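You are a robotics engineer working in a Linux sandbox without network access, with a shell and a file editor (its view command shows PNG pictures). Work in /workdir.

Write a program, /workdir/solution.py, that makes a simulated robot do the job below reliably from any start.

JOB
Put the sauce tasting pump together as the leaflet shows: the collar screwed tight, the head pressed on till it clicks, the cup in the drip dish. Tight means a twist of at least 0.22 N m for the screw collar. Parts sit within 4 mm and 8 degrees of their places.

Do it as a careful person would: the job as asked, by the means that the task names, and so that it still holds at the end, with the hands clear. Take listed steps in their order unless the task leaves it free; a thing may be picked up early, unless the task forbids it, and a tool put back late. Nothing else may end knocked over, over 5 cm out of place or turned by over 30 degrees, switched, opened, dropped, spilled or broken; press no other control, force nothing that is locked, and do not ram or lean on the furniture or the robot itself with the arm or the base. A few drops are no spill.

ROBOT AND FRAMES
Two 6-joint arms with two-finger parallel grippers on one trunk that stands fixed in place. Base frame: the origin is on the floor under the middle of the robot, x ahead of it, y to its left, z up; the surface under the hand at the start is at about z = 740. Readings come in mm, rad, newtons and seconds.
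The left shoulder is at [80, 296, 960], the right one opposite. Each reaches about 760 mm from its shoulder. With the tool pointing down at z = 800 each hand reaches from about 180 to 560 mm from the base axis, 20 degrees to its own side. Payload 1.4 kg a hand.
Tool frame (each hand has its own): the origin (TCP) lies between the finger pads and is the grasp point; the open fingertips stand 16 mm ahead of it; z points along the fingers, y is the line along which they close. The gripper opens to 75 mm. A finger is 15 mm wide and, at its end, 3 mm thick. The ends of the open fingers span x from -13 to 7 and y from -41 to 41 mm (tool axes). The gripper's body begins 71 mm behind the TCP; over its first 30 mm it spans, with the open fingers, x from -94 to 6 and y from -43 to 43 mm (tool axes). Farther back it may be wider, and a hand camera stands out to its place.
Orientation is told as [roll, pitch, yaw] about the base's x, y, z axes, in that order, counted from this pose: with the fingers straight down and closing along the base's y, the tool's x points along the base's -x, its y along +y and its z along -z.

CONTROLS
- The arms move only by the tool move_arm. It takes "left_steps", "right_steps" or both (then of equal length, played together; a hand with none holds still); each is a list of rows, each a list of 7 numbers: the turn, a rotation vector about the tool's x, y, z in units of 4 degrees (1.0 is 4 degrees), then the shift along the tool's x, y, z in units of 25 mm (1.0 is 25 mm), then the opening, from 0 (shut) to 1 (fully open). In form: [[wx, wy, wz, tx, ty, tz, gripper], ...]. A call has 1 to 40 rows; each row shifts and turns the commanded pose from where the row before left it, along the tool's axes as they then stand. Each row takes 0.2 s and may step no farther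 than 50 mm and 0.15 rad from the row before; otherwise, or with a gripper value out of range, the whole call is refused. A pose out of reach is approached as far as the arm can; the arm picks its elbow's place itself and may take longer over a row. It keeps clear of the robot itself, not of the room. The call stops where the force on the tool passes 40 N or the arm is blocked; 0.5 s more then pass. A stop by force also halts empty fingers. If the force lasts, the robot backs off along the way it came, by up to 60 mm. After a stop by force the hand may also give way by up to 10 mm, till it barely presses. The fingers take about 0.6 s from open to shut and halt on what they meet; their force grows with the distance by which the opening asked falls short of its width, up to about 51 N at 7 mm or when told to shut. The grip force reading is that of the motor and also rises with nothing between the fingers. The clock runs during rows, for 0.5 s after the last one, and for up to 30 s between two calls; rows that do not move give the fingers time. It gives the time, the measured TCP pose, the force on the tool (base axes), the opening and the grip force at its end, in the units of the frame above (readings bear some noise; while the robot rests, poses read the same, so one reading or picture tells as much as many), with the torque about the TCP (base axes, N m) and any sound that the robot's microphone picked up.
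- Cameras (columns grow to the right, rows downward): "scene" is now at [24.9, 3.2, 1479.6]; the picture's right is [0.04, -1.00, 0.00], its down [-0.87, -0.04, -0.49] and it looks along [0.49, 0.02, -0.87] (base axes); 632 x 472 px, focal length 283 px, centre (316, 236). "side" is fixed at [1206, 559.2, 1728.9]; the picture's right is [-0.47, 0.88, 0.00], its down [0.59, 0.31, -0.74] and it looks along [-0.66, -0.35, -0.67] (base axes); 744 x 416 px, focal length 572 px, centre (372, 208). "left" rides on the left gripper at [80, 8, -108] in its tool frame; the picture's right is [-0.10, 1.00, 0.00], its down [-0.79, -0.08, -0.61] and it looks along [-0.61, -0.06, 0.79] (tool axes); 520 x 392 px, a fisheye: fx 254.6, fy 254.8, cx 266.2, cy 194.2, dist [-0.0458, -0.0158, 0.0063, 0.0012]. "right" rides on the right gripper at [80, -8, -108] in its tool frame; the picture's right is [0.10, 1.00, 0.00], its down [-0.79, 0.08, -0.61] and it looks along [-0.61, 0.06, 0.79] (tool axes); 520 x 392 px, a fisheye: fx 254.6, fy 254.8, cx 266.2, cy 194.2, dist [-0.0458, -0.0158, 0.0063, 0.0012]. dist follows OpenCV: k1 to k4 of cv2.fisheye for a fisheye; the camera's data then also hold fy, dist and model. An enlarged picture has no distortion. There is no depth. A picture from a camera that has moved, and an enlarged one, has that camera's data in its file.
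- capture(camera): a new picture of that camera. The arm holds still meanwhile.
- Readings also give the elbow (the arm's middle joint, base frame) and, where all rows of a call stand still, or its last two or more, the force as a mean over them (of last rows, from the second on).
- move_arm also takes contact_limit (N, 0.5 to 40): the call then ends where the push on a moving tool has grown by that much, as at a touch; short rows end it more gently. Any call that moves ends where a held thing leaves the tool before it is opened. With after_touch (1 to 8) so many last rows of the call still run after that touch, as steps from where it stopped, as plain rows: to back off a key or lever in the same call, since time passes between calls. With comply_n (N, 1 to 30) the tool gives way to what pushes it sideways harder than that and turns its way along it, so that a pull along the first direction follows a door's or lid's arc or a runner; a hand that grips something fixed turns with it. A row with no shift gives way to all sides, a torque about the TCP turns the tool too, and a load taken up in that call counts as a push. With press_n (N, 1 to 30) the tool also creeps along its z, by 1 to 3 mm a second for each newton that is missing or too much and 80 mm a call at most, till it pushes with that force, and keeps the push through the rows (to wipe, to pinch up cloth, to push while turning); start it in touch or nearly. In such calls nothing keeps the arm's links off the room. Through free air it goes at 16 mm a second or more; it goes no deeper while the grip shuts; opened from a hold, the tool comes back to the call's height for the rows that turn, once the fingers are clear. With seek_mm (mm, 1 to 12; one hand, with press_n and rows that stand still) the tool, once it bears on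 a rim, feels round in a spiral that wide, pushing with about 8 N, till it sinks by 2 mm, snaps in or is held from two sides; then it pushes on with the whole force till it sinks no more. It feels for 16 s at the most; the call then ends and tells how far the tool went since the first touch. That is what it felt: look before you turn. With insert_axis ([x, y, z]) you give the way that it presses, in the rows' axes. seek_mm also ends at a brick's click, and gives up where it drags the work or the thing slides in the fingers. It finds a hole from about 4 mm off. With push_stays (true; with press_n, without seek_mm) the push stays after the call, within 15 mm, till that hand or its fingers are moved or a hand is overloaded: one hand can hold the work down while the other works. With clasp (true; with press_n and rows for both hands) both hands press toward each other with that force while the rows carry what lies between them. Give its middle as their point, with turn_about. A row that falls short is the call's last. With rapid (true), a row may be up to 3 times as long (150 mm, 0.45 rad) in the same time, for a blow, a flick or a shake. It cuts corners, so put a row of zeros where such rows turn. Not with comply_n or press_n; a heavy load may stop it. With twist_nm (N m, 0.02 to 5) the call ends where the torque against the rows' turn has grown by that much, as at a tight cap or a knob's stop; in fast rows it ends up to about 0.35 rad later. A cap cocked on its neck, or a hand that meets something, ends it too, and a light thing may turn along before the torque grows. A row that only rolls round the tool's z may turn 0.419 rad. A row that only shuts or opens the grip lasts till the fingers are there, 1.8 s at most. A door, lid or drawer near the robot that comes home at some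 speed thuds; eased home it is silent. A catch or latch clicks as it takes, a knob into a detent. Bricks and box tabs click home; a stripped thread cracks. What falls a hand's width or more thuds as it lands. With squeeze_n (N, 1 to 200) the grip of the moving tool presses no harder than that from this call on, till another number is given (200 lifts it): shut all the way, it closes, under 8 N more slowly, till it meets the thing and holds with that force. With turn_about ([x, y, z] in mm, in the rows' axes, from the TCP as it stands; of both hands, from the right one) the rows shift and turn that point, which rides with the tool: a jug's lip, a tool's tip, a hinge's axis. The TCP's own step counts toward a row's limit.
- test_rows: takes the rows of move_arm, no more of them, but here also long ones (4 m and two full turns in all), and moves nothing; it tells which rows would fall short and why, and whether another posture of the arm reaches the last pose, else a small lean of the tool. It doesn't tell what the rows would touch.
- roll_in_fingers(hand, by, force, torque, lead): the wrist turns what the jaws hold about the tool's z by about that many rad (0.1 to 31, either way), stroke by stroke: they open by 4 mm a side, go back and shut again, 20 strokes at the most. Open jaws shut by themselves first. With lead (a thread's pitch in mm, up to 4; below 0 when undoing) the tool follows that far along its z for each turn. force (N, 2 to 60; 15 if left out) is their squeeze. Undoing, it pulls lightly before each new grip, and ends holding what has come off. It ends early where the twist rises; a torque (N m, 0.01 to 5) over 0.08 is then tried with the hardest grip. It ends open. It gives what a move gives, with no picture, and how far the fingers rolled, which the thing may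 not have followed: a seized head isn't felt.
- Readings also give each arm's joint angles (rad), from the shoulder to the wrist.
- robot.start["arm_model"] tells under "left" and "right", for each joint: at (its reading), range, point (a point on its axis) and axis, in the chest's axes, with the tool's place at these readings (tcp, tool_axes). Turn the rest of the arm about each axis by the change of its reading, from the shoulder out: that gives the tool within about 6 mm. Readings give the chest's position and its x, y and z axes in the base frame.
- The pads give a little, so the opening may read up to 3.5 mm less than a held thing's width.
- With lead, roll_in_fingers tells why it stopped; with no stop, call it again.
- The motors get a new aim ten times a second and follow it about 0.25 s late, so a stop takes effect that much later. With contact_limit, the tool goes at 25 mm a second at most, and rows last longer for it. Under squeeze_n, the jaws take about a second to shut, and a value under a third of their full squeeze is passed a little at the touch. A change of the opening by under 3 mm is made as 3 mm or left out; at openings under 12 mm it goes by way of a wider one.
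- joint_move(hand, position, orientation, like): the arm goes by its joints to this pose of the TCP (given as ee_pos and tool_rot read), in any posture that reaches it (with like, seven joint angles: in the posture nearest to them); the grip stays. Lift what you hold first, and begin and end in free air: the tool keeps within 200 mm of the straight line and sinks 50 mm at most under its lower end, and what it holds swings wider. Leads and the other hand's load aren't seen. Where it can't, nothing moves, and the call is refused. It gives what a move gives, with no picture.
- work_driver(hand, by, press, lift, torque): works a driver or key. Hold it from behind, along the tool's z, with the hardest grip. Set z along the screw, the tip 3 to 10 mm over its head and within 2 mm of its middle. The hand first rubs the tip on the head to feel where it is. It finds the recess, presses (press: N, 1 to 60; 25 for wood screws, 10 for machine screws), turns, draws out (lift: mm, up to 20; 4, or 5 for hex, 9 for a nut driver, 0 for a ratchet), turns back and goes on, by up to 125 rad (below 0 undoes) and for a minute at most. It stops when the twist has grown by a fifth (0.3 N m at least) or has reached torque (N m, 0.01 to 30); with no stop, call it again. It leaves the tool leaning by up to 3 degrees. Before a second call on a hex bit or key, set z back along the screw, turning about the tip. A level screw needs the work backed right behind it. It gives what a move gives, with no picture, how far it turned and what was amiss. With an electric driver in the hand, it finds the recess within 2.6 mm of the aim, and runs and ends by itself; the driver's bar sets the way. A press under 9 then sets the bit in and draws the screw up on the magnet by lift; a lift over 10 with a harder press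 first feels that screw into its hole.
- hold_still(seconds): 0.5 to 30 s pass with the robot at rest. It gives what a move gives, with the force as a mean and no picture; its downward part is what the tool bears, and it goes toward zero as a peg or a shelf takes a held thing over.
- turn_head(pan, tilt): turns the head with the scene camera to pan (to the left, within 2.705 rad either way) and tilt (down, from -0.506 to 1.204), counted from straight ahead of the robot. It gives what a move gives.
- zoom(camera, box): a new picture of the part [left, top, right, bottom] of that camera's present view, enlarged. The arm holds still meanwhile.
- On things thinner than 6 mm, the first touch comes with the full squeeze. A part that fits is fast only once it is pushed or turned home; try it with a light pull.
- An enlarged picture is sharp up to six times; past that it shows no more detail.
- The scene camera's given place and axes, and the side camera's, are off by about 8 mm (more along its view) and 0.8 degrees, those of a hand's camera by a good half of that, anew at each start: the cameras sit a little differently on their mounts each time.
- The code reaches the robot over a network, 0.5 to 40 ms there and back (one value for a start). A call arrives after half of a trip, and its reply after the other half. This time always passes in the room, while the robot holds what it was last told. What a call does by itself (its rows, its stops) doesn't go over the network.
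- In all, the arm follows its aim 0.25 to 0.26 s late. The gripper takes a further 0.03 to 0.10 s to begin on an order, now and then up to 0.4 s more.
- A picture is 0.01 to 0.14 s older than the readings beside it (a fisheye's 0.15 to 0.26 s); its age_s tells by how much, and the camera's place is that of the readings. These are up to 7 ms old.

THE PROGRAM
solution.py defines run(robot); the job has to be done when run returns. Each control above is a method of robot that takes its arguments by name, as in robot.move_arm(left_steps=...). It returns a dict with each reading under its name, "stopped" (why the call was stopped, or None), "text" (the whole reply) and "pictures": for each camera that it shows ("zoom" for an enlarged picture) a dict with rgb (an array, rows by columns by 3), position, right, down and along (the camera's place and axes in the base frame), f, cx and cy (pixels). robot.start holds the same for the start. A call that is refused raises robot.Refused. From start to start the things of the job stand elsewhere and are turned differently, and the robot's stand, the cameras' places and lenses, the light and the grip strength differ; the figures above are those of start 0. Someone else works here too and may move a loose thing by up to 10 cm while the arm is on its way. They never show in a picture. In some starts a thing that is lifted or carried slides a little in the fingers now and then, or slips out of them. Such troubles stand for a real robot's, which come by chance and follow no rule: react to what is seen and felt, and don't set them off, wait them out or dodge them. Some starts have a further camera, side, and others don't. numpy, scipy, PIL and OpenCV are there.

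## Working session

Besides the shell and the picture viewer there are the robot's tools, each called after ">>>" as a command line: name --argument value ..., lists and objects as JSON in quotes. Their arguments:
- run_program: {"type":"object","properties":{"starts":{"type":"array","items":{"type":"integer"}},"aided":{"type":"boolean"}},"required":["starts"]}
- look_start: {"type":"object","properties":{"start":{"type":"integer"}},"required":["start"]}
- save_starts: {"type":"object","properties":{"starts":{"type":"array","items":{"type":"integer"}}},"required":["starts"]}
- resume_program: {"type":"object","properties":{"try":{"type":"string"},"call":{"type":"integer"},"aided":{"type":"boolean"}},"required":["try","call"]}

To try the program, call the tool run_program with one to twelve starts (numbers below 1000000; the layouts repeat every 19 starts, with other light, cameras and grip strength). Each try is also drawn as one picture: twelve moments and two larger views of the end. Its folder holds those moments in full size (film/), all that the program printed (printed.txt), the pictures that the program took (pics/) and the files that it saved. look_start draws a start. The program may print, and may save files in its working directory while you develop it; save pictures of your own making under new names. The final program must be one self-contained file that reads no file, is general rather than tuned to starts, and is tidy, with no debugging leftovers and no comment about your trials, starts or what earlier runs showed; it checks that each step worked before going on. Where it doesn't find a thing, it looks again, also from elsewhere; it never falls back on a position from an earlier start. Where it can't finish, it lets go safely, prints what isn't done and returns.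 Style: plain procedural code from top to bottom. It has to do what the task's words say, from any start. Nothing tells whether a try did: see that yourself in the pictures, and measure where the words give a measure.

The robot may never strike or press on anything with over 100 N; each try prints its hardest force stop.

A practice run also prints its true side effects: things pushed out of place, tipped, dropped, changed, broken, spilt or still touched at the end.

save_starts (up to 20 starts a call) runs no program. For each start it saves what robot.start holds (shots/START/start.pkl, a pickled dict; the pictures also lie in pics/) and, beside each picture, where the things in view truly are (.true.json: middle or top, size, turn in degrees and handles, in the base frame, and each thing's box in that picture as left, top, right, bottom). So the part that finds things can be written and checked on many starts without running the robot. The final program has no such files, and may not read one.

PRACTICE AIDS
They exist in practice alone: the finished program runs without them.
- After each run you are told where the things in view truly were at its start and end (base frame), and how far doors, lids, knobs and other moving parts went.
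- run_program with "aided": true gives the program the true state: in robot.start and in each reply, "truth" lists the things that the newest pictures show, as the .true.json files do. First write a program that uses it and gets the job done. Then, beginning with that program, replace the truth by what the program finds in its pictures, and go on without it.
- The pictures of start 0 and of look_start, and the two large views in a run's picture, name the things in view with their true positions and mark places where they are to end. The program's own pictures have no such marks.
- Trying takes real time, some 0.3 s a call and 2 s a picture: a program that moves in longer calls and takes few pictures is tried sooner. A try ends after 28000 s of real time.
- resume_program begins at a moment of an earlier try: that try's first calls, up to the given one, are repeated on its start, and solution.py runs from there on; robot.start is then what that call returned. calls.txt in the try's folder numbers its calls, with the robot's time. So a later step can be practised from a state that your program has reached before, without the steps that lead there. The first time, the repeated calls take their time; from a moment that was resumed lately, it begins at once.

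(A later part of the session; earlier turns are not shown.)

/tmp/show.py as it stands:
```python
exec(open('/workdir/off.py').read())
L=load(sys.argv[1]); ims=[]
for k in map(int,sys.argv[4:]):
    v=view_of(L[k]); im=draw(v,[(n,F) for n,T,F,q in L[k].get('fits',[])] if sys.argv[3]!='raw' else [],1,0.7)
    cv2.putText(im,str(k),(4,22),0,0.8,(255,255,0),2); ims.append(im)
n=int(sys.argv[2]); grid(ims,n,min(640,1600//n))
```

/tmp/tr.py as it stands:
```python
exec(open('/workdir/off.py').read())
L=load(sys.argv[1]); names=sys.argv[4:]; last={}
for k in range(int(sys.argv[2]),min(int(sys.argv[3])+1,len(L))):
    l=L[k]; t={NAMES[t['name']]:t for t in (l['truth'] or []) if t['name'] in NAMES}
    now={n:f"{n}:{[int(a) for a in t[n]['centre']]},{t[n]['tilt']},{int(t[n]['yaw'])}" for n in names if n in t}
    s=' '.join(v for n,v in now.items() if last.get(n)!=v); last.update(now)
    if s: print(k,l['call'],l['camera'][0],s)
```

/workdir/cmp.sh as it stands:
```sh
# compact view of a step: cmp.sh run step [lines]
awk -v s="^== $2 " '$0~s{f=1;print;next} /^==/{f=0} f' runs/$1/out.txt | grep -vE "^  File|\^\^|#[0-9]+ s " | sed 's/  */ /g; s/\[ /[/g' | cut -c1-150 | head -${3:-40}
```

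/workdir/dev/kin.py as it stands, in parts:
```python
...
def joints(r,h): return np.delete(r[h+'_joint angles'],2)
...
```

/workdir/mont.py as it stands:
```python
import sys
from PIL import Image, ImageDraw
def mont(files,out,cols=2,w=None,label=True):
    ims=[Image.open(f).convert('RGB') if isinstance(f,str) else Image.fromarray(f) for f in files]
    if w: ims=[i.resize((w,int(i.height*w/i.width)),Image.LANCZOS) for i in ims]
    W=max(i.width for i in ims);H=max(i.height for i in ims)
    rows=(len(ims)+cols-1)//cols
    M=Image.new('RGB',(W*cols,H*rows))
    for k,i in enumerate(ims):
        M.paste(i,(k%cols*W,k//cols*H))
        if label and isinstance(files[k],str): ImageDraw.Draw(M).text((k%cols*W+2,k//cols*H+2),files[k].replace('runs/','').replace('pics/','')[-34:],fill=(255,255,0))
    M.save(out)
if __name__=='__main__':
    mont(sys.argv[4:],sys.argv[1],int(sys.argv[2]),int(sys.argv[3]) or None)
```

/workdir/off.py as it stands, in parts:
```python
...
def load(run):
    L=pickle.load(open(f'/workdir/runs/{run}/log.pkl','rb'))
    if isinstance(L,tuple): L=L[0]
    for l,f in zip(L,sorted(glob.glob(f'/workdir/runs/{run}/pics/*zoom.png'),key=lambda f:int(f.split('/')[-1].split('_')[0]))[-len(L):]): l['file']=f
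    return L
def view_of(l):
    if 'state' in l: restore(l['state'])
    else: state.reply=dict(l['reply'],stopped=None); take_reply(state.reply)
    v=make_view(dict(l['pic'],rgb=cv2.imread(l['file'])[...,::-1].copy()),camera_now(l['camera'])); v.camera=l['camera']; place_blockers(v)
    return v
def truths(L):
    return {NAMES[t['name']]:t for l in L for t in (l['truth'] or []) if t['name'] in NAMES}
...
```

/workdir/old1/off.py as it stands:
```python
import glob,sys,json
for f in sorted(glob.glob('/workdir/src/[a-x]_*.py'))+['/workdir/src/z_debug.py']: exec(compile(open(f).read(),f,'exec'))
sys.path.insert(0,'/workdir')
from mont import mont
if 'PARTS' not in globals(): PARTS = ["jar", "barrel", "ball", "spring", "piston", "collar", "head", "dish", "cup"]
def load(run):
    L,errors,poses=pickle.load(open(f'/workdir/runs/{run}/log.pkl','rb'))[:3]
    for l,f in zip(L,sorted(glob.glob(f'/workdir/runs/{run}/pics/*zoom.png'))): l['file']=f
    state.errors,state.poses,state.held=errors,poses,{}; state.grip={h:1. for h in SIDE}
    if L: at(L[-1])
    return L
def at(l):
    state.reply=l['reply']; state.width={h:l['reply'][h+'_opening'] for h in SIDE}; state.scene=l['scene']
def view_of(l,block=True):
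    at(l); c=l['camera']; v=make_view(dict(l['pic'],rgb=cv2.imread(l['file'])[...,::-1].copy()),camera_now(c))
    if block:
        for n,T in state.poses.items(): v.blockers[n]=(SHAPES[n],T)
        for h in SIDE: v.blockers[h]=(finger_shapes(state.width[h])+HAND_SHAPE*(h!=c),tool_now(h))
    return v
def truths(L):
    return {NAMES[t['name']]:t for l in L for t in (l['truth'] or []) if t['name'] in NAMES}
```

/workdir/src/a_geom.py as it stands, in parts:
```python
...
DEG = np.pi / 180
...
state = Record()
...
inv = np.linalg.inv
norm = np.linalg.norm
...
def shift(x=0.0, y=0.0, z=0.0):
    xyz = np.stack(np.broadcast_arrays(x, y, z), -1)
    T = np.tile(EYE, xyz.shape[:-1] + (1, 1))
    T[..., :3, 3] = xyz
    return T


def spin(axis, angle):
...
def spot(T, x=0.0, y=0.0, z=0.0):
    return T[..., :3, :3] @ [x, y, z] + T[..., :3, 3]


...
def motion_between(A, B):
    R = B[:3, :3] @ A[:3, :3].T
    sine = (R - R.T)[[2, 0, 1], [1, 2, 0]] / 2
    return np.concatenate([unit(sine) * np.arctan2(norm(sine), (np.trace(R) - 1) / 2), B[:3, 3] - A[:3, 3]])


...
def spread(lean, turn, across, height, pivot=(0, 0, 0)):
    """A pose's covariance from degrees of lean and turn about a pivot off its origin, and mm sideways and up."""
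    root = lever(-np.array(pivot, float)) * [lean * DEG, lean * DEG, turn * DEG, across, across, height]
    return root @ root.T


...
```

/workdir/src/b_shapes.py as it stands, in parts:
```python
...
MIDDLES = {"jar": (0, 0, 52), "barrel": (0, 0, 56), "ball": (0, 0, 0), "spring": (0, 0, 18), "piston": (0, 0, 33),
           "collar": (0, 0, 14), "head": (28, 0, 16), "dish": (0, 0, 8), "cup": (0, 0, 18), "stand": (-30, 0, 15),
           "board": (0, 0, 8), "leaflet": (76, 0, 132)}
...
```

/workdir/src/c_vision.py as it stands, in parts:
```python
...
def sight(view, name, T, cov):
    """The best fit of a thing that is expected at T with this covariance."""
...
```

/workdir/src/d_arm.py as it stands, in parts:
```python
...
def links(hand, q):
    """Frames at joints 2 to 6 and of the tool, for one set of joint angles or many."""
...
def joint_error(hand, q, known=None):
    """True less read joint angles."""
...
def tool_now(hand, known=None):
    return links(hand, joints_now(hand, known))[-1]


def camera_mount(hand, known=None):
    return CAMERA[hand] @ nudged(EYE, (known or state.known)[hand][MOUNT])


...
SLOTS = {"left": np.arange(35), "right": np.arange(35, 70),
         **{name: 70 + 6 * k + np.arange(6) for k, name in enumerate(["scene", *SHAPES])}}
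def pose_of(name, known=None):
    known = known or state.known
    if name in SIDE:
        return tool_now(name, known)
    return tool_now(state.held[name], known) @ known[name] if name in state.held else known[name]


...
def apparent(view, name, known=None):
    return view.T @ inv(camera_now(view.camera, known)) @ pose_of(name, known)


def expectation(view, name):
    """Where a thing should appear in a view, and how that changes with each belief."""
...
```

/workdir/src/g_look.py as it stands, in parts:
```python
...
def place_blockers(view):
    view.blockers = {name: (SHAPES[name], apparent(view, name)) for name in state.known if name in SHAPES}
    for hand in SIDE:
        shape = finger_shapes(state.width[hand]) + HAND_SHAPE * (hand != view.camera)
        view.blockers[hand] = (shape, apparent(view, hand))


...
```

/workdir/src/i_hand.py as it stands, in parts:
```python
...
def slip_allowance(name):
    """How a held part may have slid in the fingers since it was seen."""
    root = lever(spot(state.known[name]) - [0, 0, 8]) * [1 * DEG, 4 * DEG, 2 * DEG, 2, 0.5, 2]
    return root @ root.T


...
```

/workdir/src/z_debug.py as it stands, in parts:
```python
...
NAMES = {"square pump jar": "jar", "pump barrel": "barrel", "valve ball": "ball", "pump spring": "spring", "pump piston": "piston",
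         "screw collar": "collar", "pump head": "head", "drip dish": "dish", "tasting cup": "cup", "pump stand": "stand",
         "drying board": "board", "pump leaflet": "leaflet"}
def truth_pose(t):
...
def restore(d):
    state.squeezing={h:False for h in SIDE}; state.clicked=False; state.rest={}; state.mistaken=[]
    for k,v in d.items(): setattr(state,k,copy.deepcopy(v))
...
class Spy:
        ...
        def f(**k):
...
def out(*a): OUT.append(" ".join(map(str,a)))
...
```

```bash
cd /workdir; sh cmp.sh 038_start105 1 24; python /tmp/tr.py 038_start105 36 60 jar stand; python - <<'E'
exec(open('/workdir/off.py').read())
L=load('038_start105'); t=truths(L); print(t['jar'],t['stand'])
print([(k,l['camera'][0],l['call']) for k,l in enumerate(L) if 40<k<62])
E
python /tmp/show.py 038_start105 3 fit 43 44 45 46 47 48
```

```text
== 1 the jar in the stand at call 75 t 110
 plan right True 0.06 56 17.49
 #40 r jar q0.60 sh1.00 s2 d[0.2 0.1 0.9][-4.7 4.4 0.7]
 #41 r jar q0.65 sh1.00 s0 d[0.1 0. 0.1][-0.1 0.7 0.4]
 #42 r jar q0.66 sh1.00 s0 d[0.1 -0.1 -0. ][0.1 -0.4 0.3]
 take: missing 0.34 lag [-0.66 -0.88 0.04]
 #43 r jar q0.63 sh1.00 s0 d[0. -0.1 -0.1][0.2 0.3 0.5]
 width 55.4 force 26.5
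 grasp off [0.31 -0.14 0.09 -1.3 -0.86 -2.19]
 #44 r jar q0.54 sh0.97 s0 d[-0.1 0. 0. ][-0.1 -0.1 0. ]
 goal cost 0.0
 #45 r jar q0.36 sh0.95 s9 d[-1.5 -0.2 1. ][-0.7 -0.7 -5.5]
 #45 r jar q0.38 sh0.97 s13 d[0. 5.9 3.9][1. 0.3 -21.7]
 TROUBLE the jar slipped away
 #46 r jar q0.31 sh0.94 s5 d[1.7 0.9 -0.5][-1.1 0.6 -3.5]
 #46 r jar q0.38 sh0.97 s7 d[0.1 -7.4 1.6][2.1 0.6 -15.1]
 #47 l stand q0.60 sh0.71 s2 d[0.1 0.6 0.1][-1.1 -1.4 -1.7]
 #47 l jar q0.21 sh0.82 s1 d[-0.9 3.7 -1.1][4.7 2. 2.9]
 #47 l jar q0.24 sh0.86 s13 d[-8.1 12.7 -2.9][23.8 18.6 -3.2]
 #48 r stand q0.63 sh0.49 s2 d[-0.3 0.9 -0.4][-2.1 -1.5 -2.5]
 #48 r jar q0.22 sh0.91 s7 d[-0.9 -1. 4.1][-6.5 3.6 15.2]
 #48 r jar q0.26 sh0.85 s6 d[-10. 1.5 -4.1][11.7 5.1 6.2]
 #49 l stand q0.70 sh0.66 s2 d[0.1 0.1 0.4][0.7 -0.9 -1.5]
 #49 l jar q0.18 sh0.77 s12 d[-9.6 -4.4 2.5][-4.8 18.4 -10.7]
36 74 r jar:[385, -275, 792],0,171 stand:[358, -50, 760],0,-90
44 107 r jar:[380, -275, 825],0,171
45 111 r jar:[392, -49, 830],6,91
47 121 l jar:[373, -50, 805],68,90
{'name': 'square pump jar', 'centre': [373.0, -50.0, 805.0], 'size': [56.0, 56.0, 105.0], 'yaw': 90.0, 'tilt': 68, 'foot_top_z': [759.0, 850.0]} {'name': 'pump stand', 'centre': [358.0, -50.0, 760.0], 'size': [150.0, 155.0, 40.0], 'yaw': -90.0, 'tilt': 0, 'foot_top_z': [740.0, 780.0]}
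[(41, 'r', 87), (42, 'r', 90), (43, 'r', 103), (44, 'r', 107), (45, 'r', 111), (46, 'r', 114), (47, 'l', 121), (48, 'r', 124), (49, 'l', 127), (50, 'r', 130), (51, 's', 133), (52, 's', 134), (53, 's', 135), (54, 's', 136), (55, 's', 137), (56, 's', 138), (57, 's', 139), (58, 's', 140), (59, 's', 141), (60, 's', 142), (61, 'r', 145)]
```

View /workdir/m.png

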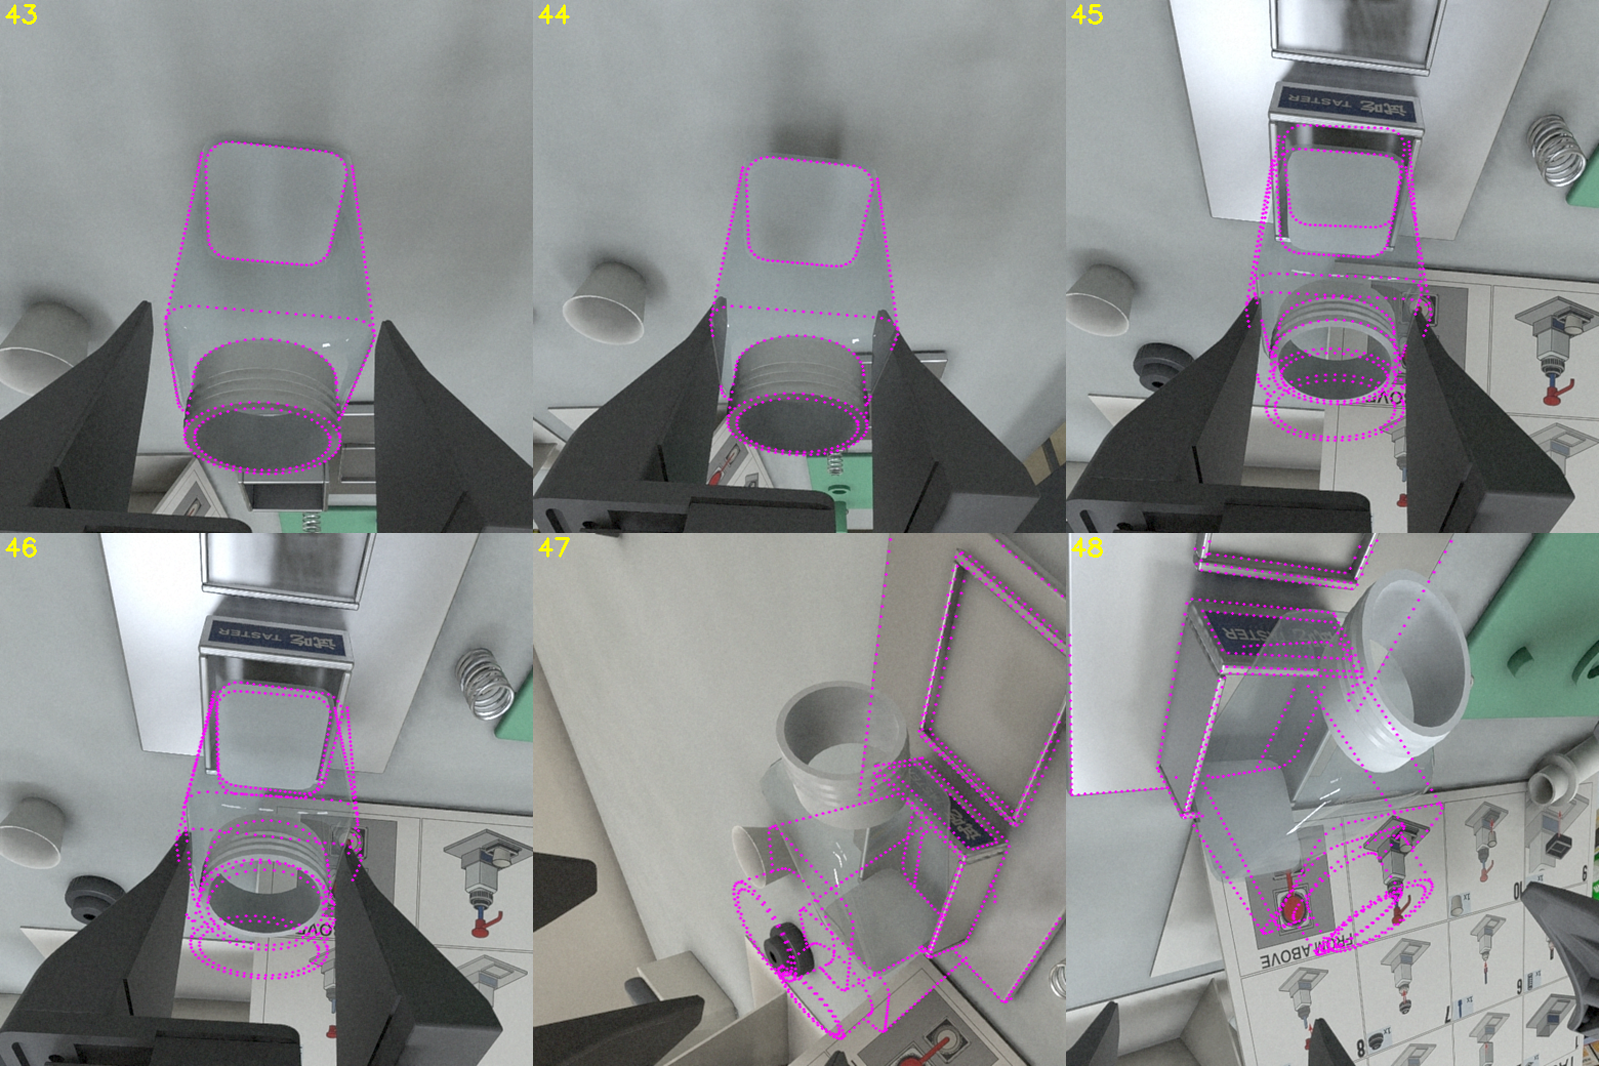

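```bash
cd /workdir; cat > /tmp/sl.py <<'E'
exec(open('/workdir/off.py').read())
for d in sorted(glob.glob('/workdir/runs/03[1378]_*')+glob.glob('/workdir/runs/028_*')):
    run=d.split('/')[-1]
    try: L=load(run)
    except Exception: continue
    prev={}; cur={}
    for k,l in enumerate(L):
        seen={NAMES[t['name']]:t for t in l['truth'] or [] if t['name'] in NAMES}
        s=l['state']
        if not s['held']: prev={}; continue
        restore(s)
        for n,h in s['held'].items():
            if n in seen and l['camera']==h:
                T=links(h,state.joints[h]+joint_error(h,state.joints[h],{h:prev[n][2]} if n in prev else None))[-1]
                c=spot(inv(T),*seen[n]['centre']); a=inv(T)[:3,:3]@truth_pose(seen[n])[:3,2]
                if n in prev and norm(c-prev[n][0])>6.5: print(run,k,n,'slid',np.round(c-prev[n][0]),'deg',round(np.degrees(np.arccos(np.clip(a@prev[n][1],-1,1)))),'down',np.round(-T[2,:3],1),'w',s['width'][h],[round(f[3],2) for f in l.get('fits',[]) if f[0]==n])
                T=tool_now(h); prev[n]=(spot(inv(T),*seen[n]['centre']),inv(T)[:3,:3]@truth_pose(seen[n])[:3,2],state.known[h].copy())
E
python /tmp/sl.py 2>&1 | head -40; grep -c "held thing left" runs/0{28,31,33,37,38}_*/out.txt | grep -v ":0"
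```

```text
031_start39 60 barrel slid [-9.  7. -2.] deg 1 down [1.  0.  0.1] w 25.8 [np.float64(0.62)]
031_start40 44 jar slid [-9. -2.  9.] deg 2 down [ 0.6 -0.   0.8] w 55.4 [np.float64(0.62)]
031_start40 62 barrel slid [6. 6. 5.] deg 3 down [0.4 0.  0.9] w 25.8 [np.float64(0.61)]
031_start40 71 barrel slid [-6.  7. -3.] deg 157 down [1.  0.  0.2] w 25.8 [np.float64(0.6)]
031_start40 93 ball slid [-7.  8. -0.] deg 1 down [-0. -0.  1.] w 10.9 [np.float64(0.71)]
031_start40 112 spring slid [ 4.  6. -1.] deg 1 down [0.1 0.  1. ] w 17.4 [np.float64(0.53)]
031_start40 137 piston slid [ 9.  4. -5.] deg 0 down [ 0.6 -0.   0.8] w 9.8 [np.float64(0.81)]
031_start40 199 head slid [ -5. -10.   0.] deg 1 down [-0.1 -0.   1. ] w 36.7 [np.float64(0.68)]
031_start40 221 dish slid [-6. -1.  6.] deg 2 down [-0.2 -0.   1. ] w 2.5 [np.float64(0.64)]
031_start40 239 cup slid [-4.  8.  6.] deg 153 down [-0.3  0.   0.9] w 38.1 [np.float64(0.46)]
031_start40 251 cup slid [ 7. -6. -6.] deg 160 down [ 0.8 -0.   0.6] w 39.2 [np.float64(0.64)]
031_start41 69 barrel slid [-6. -3. -2.] deg 3 down [ 1.  -0.   0.3] w 25.5 [np.float64(0.7)]
031_start41 87 ball slid [ 8.  5. -0.] deg 0 down [0. 0. 1.] w 10.6 [np.float64(0.73)]
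031_start43 45 jar slid [-1. -6.  3.] deg 1 down [0.6 0.  0.8] w 55.2 [np.float64(0.66)]
031_start44 75 barrel slid [ 6.  5. -4.] deg 1 down [-0.1 -0.   1. ] w 26.1 [np.float64(0.69)]
031_start44 96 barrel slid [ 1. -5.  5.] deg 3 down [ 1.  -0.   0.1] w 24.9 [np.float64(0.62)]
031_start44 220 collar slid [ -1. -10.  -0.] deg 0 down [ 0.2 -0.   1. ] w 50.8 [np.float64(0.53)]
031_start44 248 head slid [  5. -11.  -9.] deg 6 down [0.6 0.  0.8] w 36.8 [np.float64(0.73)]
031_start44 261 head slid [-1.  0. -7.] deg 2 down [0.6 0.1 0.8] w 36.5 [np.float64(0.68)]
031_start44 275 head slid [ 3. -7. -1.] deg 2 down [ 0.6 -0.   0.8] w 36.8 [np.float64(0.72)]
031_start44 303 head slid [-7.  7. 19.] deg 0 down [ 0.6 -0.   0.8] w 36.5 [np.float64(0.29), np.float64(0.49)]
031_start44 307 head slid [-8. -4. -1.] deg 35 down [-0. -0.  1.] w 36.5 [np.float64(0.77)]
031_start45 76 barrel slid [-1.  3.  6.] deg 1 down [0.2 0.  1. ] w 25.8 [np.float64(0.72)]
031_start45 85 barrel slid [7. 2. 3.] deg 3 down [1.  0.  0.2] w 24.9 [np.float64(0.65)]
033_start58 64 barrel slid [-2.  4. -5.] deg 1 down [1.  0.  0.1] w 26.0 [np.float64(0.66)]
033_start58 311 ball slid [3234. 4092.  216.] deg 28 down [ 0.5 -0.   0.9] w 10.4 [np.float64(0.49)]
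033_start58 312 ball slid [ 74. -15.  31.] deg 1 down [ 0.5 -0.1  0.9] w 10.4 [np.float64(0.48)]
033_start58 313 ball slid [-27.  24. -55.] deg 1 down [ 0.5 -0.   0.9] w 10.4 [np.float64(0.48)]
033_start58 314 ball slid [-23. -23.  61.] deg 1 down [ 0.5 -0.   0.9] w 10.4 [np.float64(0.46)]
033_start58 315 ball slid [  48.   46. -124.] deg 2 down [ 0.5 -0.   0.9] w 10.4 [np.float64(0.45)]
033_start58 316 ball slid [ -7. -16.  53.] deg 1 down [ 0.5 -0.   0.9] w 10.4 [np.float64(0.45)]
033_start58 317 ball slid [-1076.  -256.  -157.] deg 29 down [ 0. -0.  1.] w 10.4 [np.float64(0.45)]
033_start59 51 jar slid [-2.  8.  4.] deg 2 down [ 0.6 -0.   0.8] w 55.3 [np.float64(0.6)]
033_start59 100 barrel slid [-6.  6. -5.] deg 3 down [1.  0.  0.1] w 24.8 [np.float64(0.57)]
033_start59 123 ball slid [5. 8. 0.] deg 1 down [0. 0. 1.] w 10.5 [np.float64(0.82)]
033_start59 139 spring slid [ 7. -2. -1.] deg 1 down [0.1 0.  1. ] w 17.5 [np.float64(0.58)]
033_start59 183 collar slid [ -3. -12.  -0.] deg 2 down [-0.3  0.   0.9] w 50.8 [np.float64(0.68)]
033_start59 221 head slid [-13.  -2.   1.] deg 1 down [-0.1  0.   1. ] w 36.4 [np.float64(0.67)]
033_start59 245 dish slid [ -5. -12.  -3.] deg 2 down [-0.1 -0.   1. ] w 2.4 [np.float64(0.66)]
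033_start59 268 cup slid [-1.  9.  1.] deg 2 down [0.8 0.  0.6] w 38.1 [np.float64(0.66)]
runs/031_start40/out.txt:5
runs/033_start59/out.txt:2
runs/033_start63/out.txt:4
runs/033_start64/out.txt:6
runs/037_start85/out.txt:4
```

```bash
cd /workdir; cat > /tmp/sh.py <<'E'
exec(open('/workdir/off.py').read())
VERBOSE=False
for run,k,n in (('038_start105',45,'jar'),('038_start105',46,'jar'),('031_start44',303,'head')):
    L=load(run); v=view_of(L[k]); h=state.held[n]; K=state.known[n].copy()
    base=slip_allowance(n); T,H=expectation(v,n); Hn=H[:,SLOTS[n]]
    tab=[]
    for d in (0,8,16,24):
        row=[]
        for a in (-12,0,12):
            K2=shift(z=d)@shift(z=8)@spin('y',a*DEG)@shift(z=-8)@K; state.known[n]=K2; place_blockers(v); T2=apparent(v,n)
            f=sight(v,n,T2,Hn@(2*base)@Hn.T+spread(.3,.3,.3,.3)); m=motion_between(K,inv(v.T@inv(camera_mount(h)))@f.T); mid=spot(inv(v.T@inv(camera_mount(h)))@f.T,*MIDDLES[n])-spot(K,*MIDDLES[n])
            row.append(f"q{f.quality:.2f} {m[1]/DEG:.0f}° {np.round(mid)}")
        print(run,k,d,row)
    state.known[n]=K; place_blockers(v)
    for mult in (9,25,49):
        t0=time.time(); f=sight(v,n,T,Hn@(mult*base)@Hn.T+spread(.3,.3,.3,.3)); print('   mult',mult,round(f.quality,2),np.round(spot(inv(v.T@inv(camera_mount(h)))@f.T,*MIDDLES[n])-spot(K,*MIDDLES[n])),round(time.time()-t0,1))
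E
python /tmp/sh.py
```

```text
038_start105 45 0 ['q0.31 -5° [6. 1. 3.]', 'q0.33 2° [ 1. -0.  5.]', 'q0.31 14° [7. 1. 5.]']
038_start105 45 8 ['q0.38 -16° [ 3.  1. 14.]', 'q0.42 -2° [ 3.  1. 13.]', 'q0.40 1° [ 1. -1.  8.]']
038_start105 45 16 ['q0.74 -6° [ 4.  0. 21.]', 'q0.44 -3° [ 2. -0. 17.]', 'q0.37 13° [ 5.  0. 17.]']
038_start105 45 24 ['q0.75 -6° [ 3.  0. 21.]', 'q0.75 -6° [ 3.  0. 21.]', 'q0.38 6° [ 4. -0. 24.]']
   mult 9 0.43 [ 4.  1. 19.] 0.3
   mult 25 0.27 [ 2. -1. 16.] 0.4
   mult 49 0.41 [-0.  1. 26.] 0.4
038_start105 46 0 ['q0.32 -5° [6. 1. 2.]', 'q0.39 1° [ 2. -1.  6.]', 'q0.35 2° [ 1. -1.  5.]']
038_start105 46 8 ['q0.42 -14° [ 0. -0. 20.]', 'q0.43 -1° [ 1. -0. 14.]', 'q0.34 14° [ 8. -0. 13.]']
038_start105 46 16 ['q0.44 -14° [ 0. -0. 20.]', 'q0.55 -7° [ 4. -0. 22.]', 'q0.39 1° [-1.  1. 19.]']
038_start105 46 24 ['q0.76 -6° [ 3.  0. 21.]', 'q0.76 -6° [ 3.  0. 21.]', 'q0.37 10° [ 6. -0. 23.]']
   mult 9 0.31 [ 3.  0. 18.] 0.3
   mult 25 0.32 [10.  2. 16.] 0.4
   mult 49 0.34 [ 2. -1. 14.] 0.4
031_start44 303 0 ['q0.48 -22° [-1. -0. 10.]', 'q0.31 -4° [1. 1. 3.]', 'q0.28 6° [-1.  2. -2.]']
031_start44 303 8 ['q0.44 -17° [-3. -0. 15.]', 'q0.31 -2° [ 0.  0. 10.]', 'q0.30 6° [-1.  1.  6.]']
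031_start44 303 16 ['q0.40 -11° [-5. -0. 18.]', 'q0.30 -0° [-3.  0. 14.]', 'q0.27 5° [-3.  1. 13.]']
031_start44 303 24 ['q0.26 -5° [-7. -2. 22.]', 'q0.30 4° [-6.  0. 20.]', 'q0.24 14° [-5. -0. 17.]']
   mult 9 0.58 [-1. -1. 11.] 0.1
   mult 25 0.72 [-4. -1. 18.] 0.2
   mult 49 0.72 [-4. -1. 18.] 0.2
```

```bash
cd /workdir; cat > /tmp/bt.py <<'E'
exec(open('/workdir/off.py').read())
import re
for d in sorted(glob.glob('/workdir/runs/03[378]_*')):
    run=d.split('/')[-1]; txt=open(d+'/out.txt').read()
    m=re.search(r'== 3 .*?(?=\n== |\Z)',txt,re.S)
    if not m: continue
    L=None
    for t in re.finditer(r'#(\d+) [lr] ball q(\S+)[^\n]*\n\s+take: missing (\S+) lag \[([^\]]*)\]\n\s+(?:#(\d+)[^\n]*\n\s+width (\S+)(?:[^\n]*\n[^\n]*\n\s+#(\d+) [^\n]*\]\[([^\]]*)\])?)?',m.group(0)):
        L=L or load(run); k=int(t.group(5) or t.group(1)); restore(L[k]['state']); h=L[k]['camera']; T=tool_now(h)
        tip=min(spot(T,x,0,15.7)[2] for x in(-5,5.6))-(spot(pose_of('ball'))[2]-6)
        print(run,h,'tilt',round(np.degrees(np.arctan2(T[2,0],-T[2,2]))),'missing',t.group(3),'lagz',t.group(4).split()[-1],'tip over ground',round(tip,1) if t.group(5) else None,'ballz',round(spot(pose_of('ball'))[2],1),'w',t.group(6),'after',t.group(8))
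E
python /tmp/bt.py; sh cmp.sh 038_start96 2 14; python /tmp/tr.py 038_start96 55 66 ball board
```

```text
033_start58 left tilt -1 missing -0.11 lagz -1.86 tip over ground 1.7 ballz 754.1 w 10.4 after -0.3 -0.9  0.3
033_start59 left tilt -1 missing 0.68 lagz -7.11 tip over ground 2.4 ballz 746.3 w 10.5 after -0.1 -0.2  0.9
033_start60 left tilt -1 missing 0.33 lagz -0.64 tip over ground 1.8 ballz 747.0 w 10.8 after  0.1  0.1 -0.3
033_start62 right tilt -29 missing 2.8 lagz -9.32 tip over ground 2.5 ballz 754.2 w 11.0 after -0.3  0.1  0.7
033_start63 right tilt 1 missing 1.97 lagz -8.21 tip over ground 3.8 ballz 746.2 w 10.4 after -0.3 -0.3  1. 
033_start64 left tilt 2 missing 0.36 lagz -2.43 tip over ground 2.0 ballz 746.1 w 10.4 after -0.1 -0.2 -0.5
037_start84 right tilt -26 missing 4.0 lagz -8.45 tip over ground None ballz 746.0 w None after None
037_start84 left tilt 0 missing 0.07 lagz -1.1 tip over ground 2.0 ballz 746.1 w 10.6 after 0.  0.3 0.6
037_start85 left tilt -19 missing 1.28 lagz -8.79 tip over ground 1.6 ballz 746.4 w 10.9 after -0.2 -0.4 -0.4
037_start86 left tilt -13 missing 1.6 lagz -7.04 tip over ground 2.3 ballz 746.3 w 10.6 after 0.  0.3 0.7
037_start87 right tilt -35 missing 3.03 lagz -7.03 tip over ground 2.7 ballz 745.9 w 10.4 after -0.1 -0.2  1.1
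037_start88 left tilt -24 missing 0.72 lagz -7.96 tip over ground 0.7 ballz 747.6 w 10.6 after -0.  -0.5 -0.7
037_start90 right tilt -11 missing 1.89 lagz -8.07 tip over ground 2.8 ballz 746.3 w 10.8 after -0.2  0.   0.3
037_start91 left tilt -12 missing 0.76 lagz -8.23 tip over ground 1.5 ballz 754.2 w 10.7 after 0.3 0.1 0.1
038_start108 left tilt 13 missing 0.45 lagz -6.29 tip over ground 1.4 ballz 746.2 w 10.4 after -0.5 -0.5 -0.7
038_start92 left tilt -28 missing 1.2 lagz -7.31 tip over ground 0.8 ballz 753.6 w 10.4 after -0.4 -0.2  0.6
038_start93 left tilt -28 missing 0.5 lagz -5.85 tip over ground 0.2 ballz 746.2 w 10.8 after  0.4 -0.  -0.4
038_start94 left tilt -31 missing 0.12 lagz -0.68 tip over ground 0.4 ballz 746.3 w 10.6 after  0.8  0.2 -0.2
038_start95 left tilt -13 missing 2.04 lagz -7.89 tip over ground 2.7 ballz 746.1 w 10.5 after 0.4 0.3 0.3
038_start97 left tilt -2 missing 1.6 lagz -7.22 tip over ground 3.2 ballz 746.1 w 10.8 after -0.2  1.   0.4
== 2 the barrel in the jar at call 178 t 209
 plan left True 0.52 27 5.13
 #56 l board q0.70 sh0.97 s2 d[0.1 0. -0.3][0.2 -2.4 1.6]
 #57 l barrel q0.91 sh1.00 s0 d[1.1 -0.9 0.2][1.3 0.7 -1.1]
 #58 l barrel q0.90 sh1.00 s1 d[1.4 -1.3 0. ][0.1 -1.8 1.2]
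 #59 l barrel q0.90 sh1.00 s1 d[1.5 -1.4 0.3][0.5 0. 1.1]
 take: missing -0.7 lag [0.3 -0.3 0.54]
 #60 l barrel q0.89 sh1.00 s1 d[-1.1 0.9 -0.1][0.5 0.5 0.9]
 width 25.9 force 26.0
 grasp off [0.72 -0.06 -0.31 -1.01 0.48 -1.58]
 !! 210 move_arm None ['heard: thud, thud']
 #61 l barrel q0.88 sh0.97 s0 d[-0. 0.3 -0.1][-0. 0.3 0.7]
 goal cost 0.29
 #62 l barrel q0.64 sh0.98 s0 d[-0. -0. 0.][-0.1 0.1 -0. ]
55 182 s ball:[229, 81, 754],0,-109
56 186 l board:[311, 136, 767],0,-87
61 212 l ball:[1219, 815, 6],49,-103
62 217 l ball:[1810, 1217, 6],38,-104
```

```bash
cd /workdir; ls; wc -l src/*.py; cat build.sh; cat ed.py; ls runs | tail -20
```

```text
bak
build.sh
cal.pkl
cal2.pkl
cal3.pkl
cal4.pkl
cal5.pkl
cmp.sh
dev
ed.py
m.png
m2.png
m3.png
m_barrel.png
m_head.png
mont.py
off.py
old1
old2
parts4.pkl
parts5.pkl
parts6.pkl
pics
runs
shots
shp.py
solution.py
src
start0
sum.sh
t.py
truth19.json
   245 src/a_geom.py
    54 src/b_shapes.py
   188 src/c_vision.py
   173 src/d_arm.py
    89 src/e_clear.py
   189 src/f_move.py
   113 src/g_look.py
   214 src/h_find.py
   193 src/h_plan.py
   305 src/i_hand.py
    89 src/j_screw.py
   107 src/k_job.py
    33 src/y_cup.py
    17 src/y_dev.py
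    16 src/y_dev2.py
    13 src/y_grip.py
    20 src/y_probe.py
    11 src/y_survey.py
    73 src/z_debug.py
  2142 total
cd /workdir/src; cat [a-x]_*.py z_debug.py $1 > ../solution.py
def sub(f,a,b,n=1):
    p='/workdir/src/'+f+'.py'; s=open(p).read()
    assert s.count(a)>=1,(f,a)
    assert n!=1 or s.count(a)==1,(f,a,s.count(a))
    open(p,'w').write(s.replace(a,b))
def between(f,a,b,new):
    p='/workdir/src/'+f+'.py'; s=open(p).read(); i=s.index(a); j=s.index(b,i+1) if b else len(s)
    open(p,'w').write(s[:i]+new+s[j:])
036_start64
036_start65
036_start66
036_start67
037_start84
037_start85
037_start86
037_start87
037_start88
037_start89
037_start90
037_start91
038_start105
038_start108
038_start92
038_start93
038_start94
038_start95
038_start96
038_start97
```

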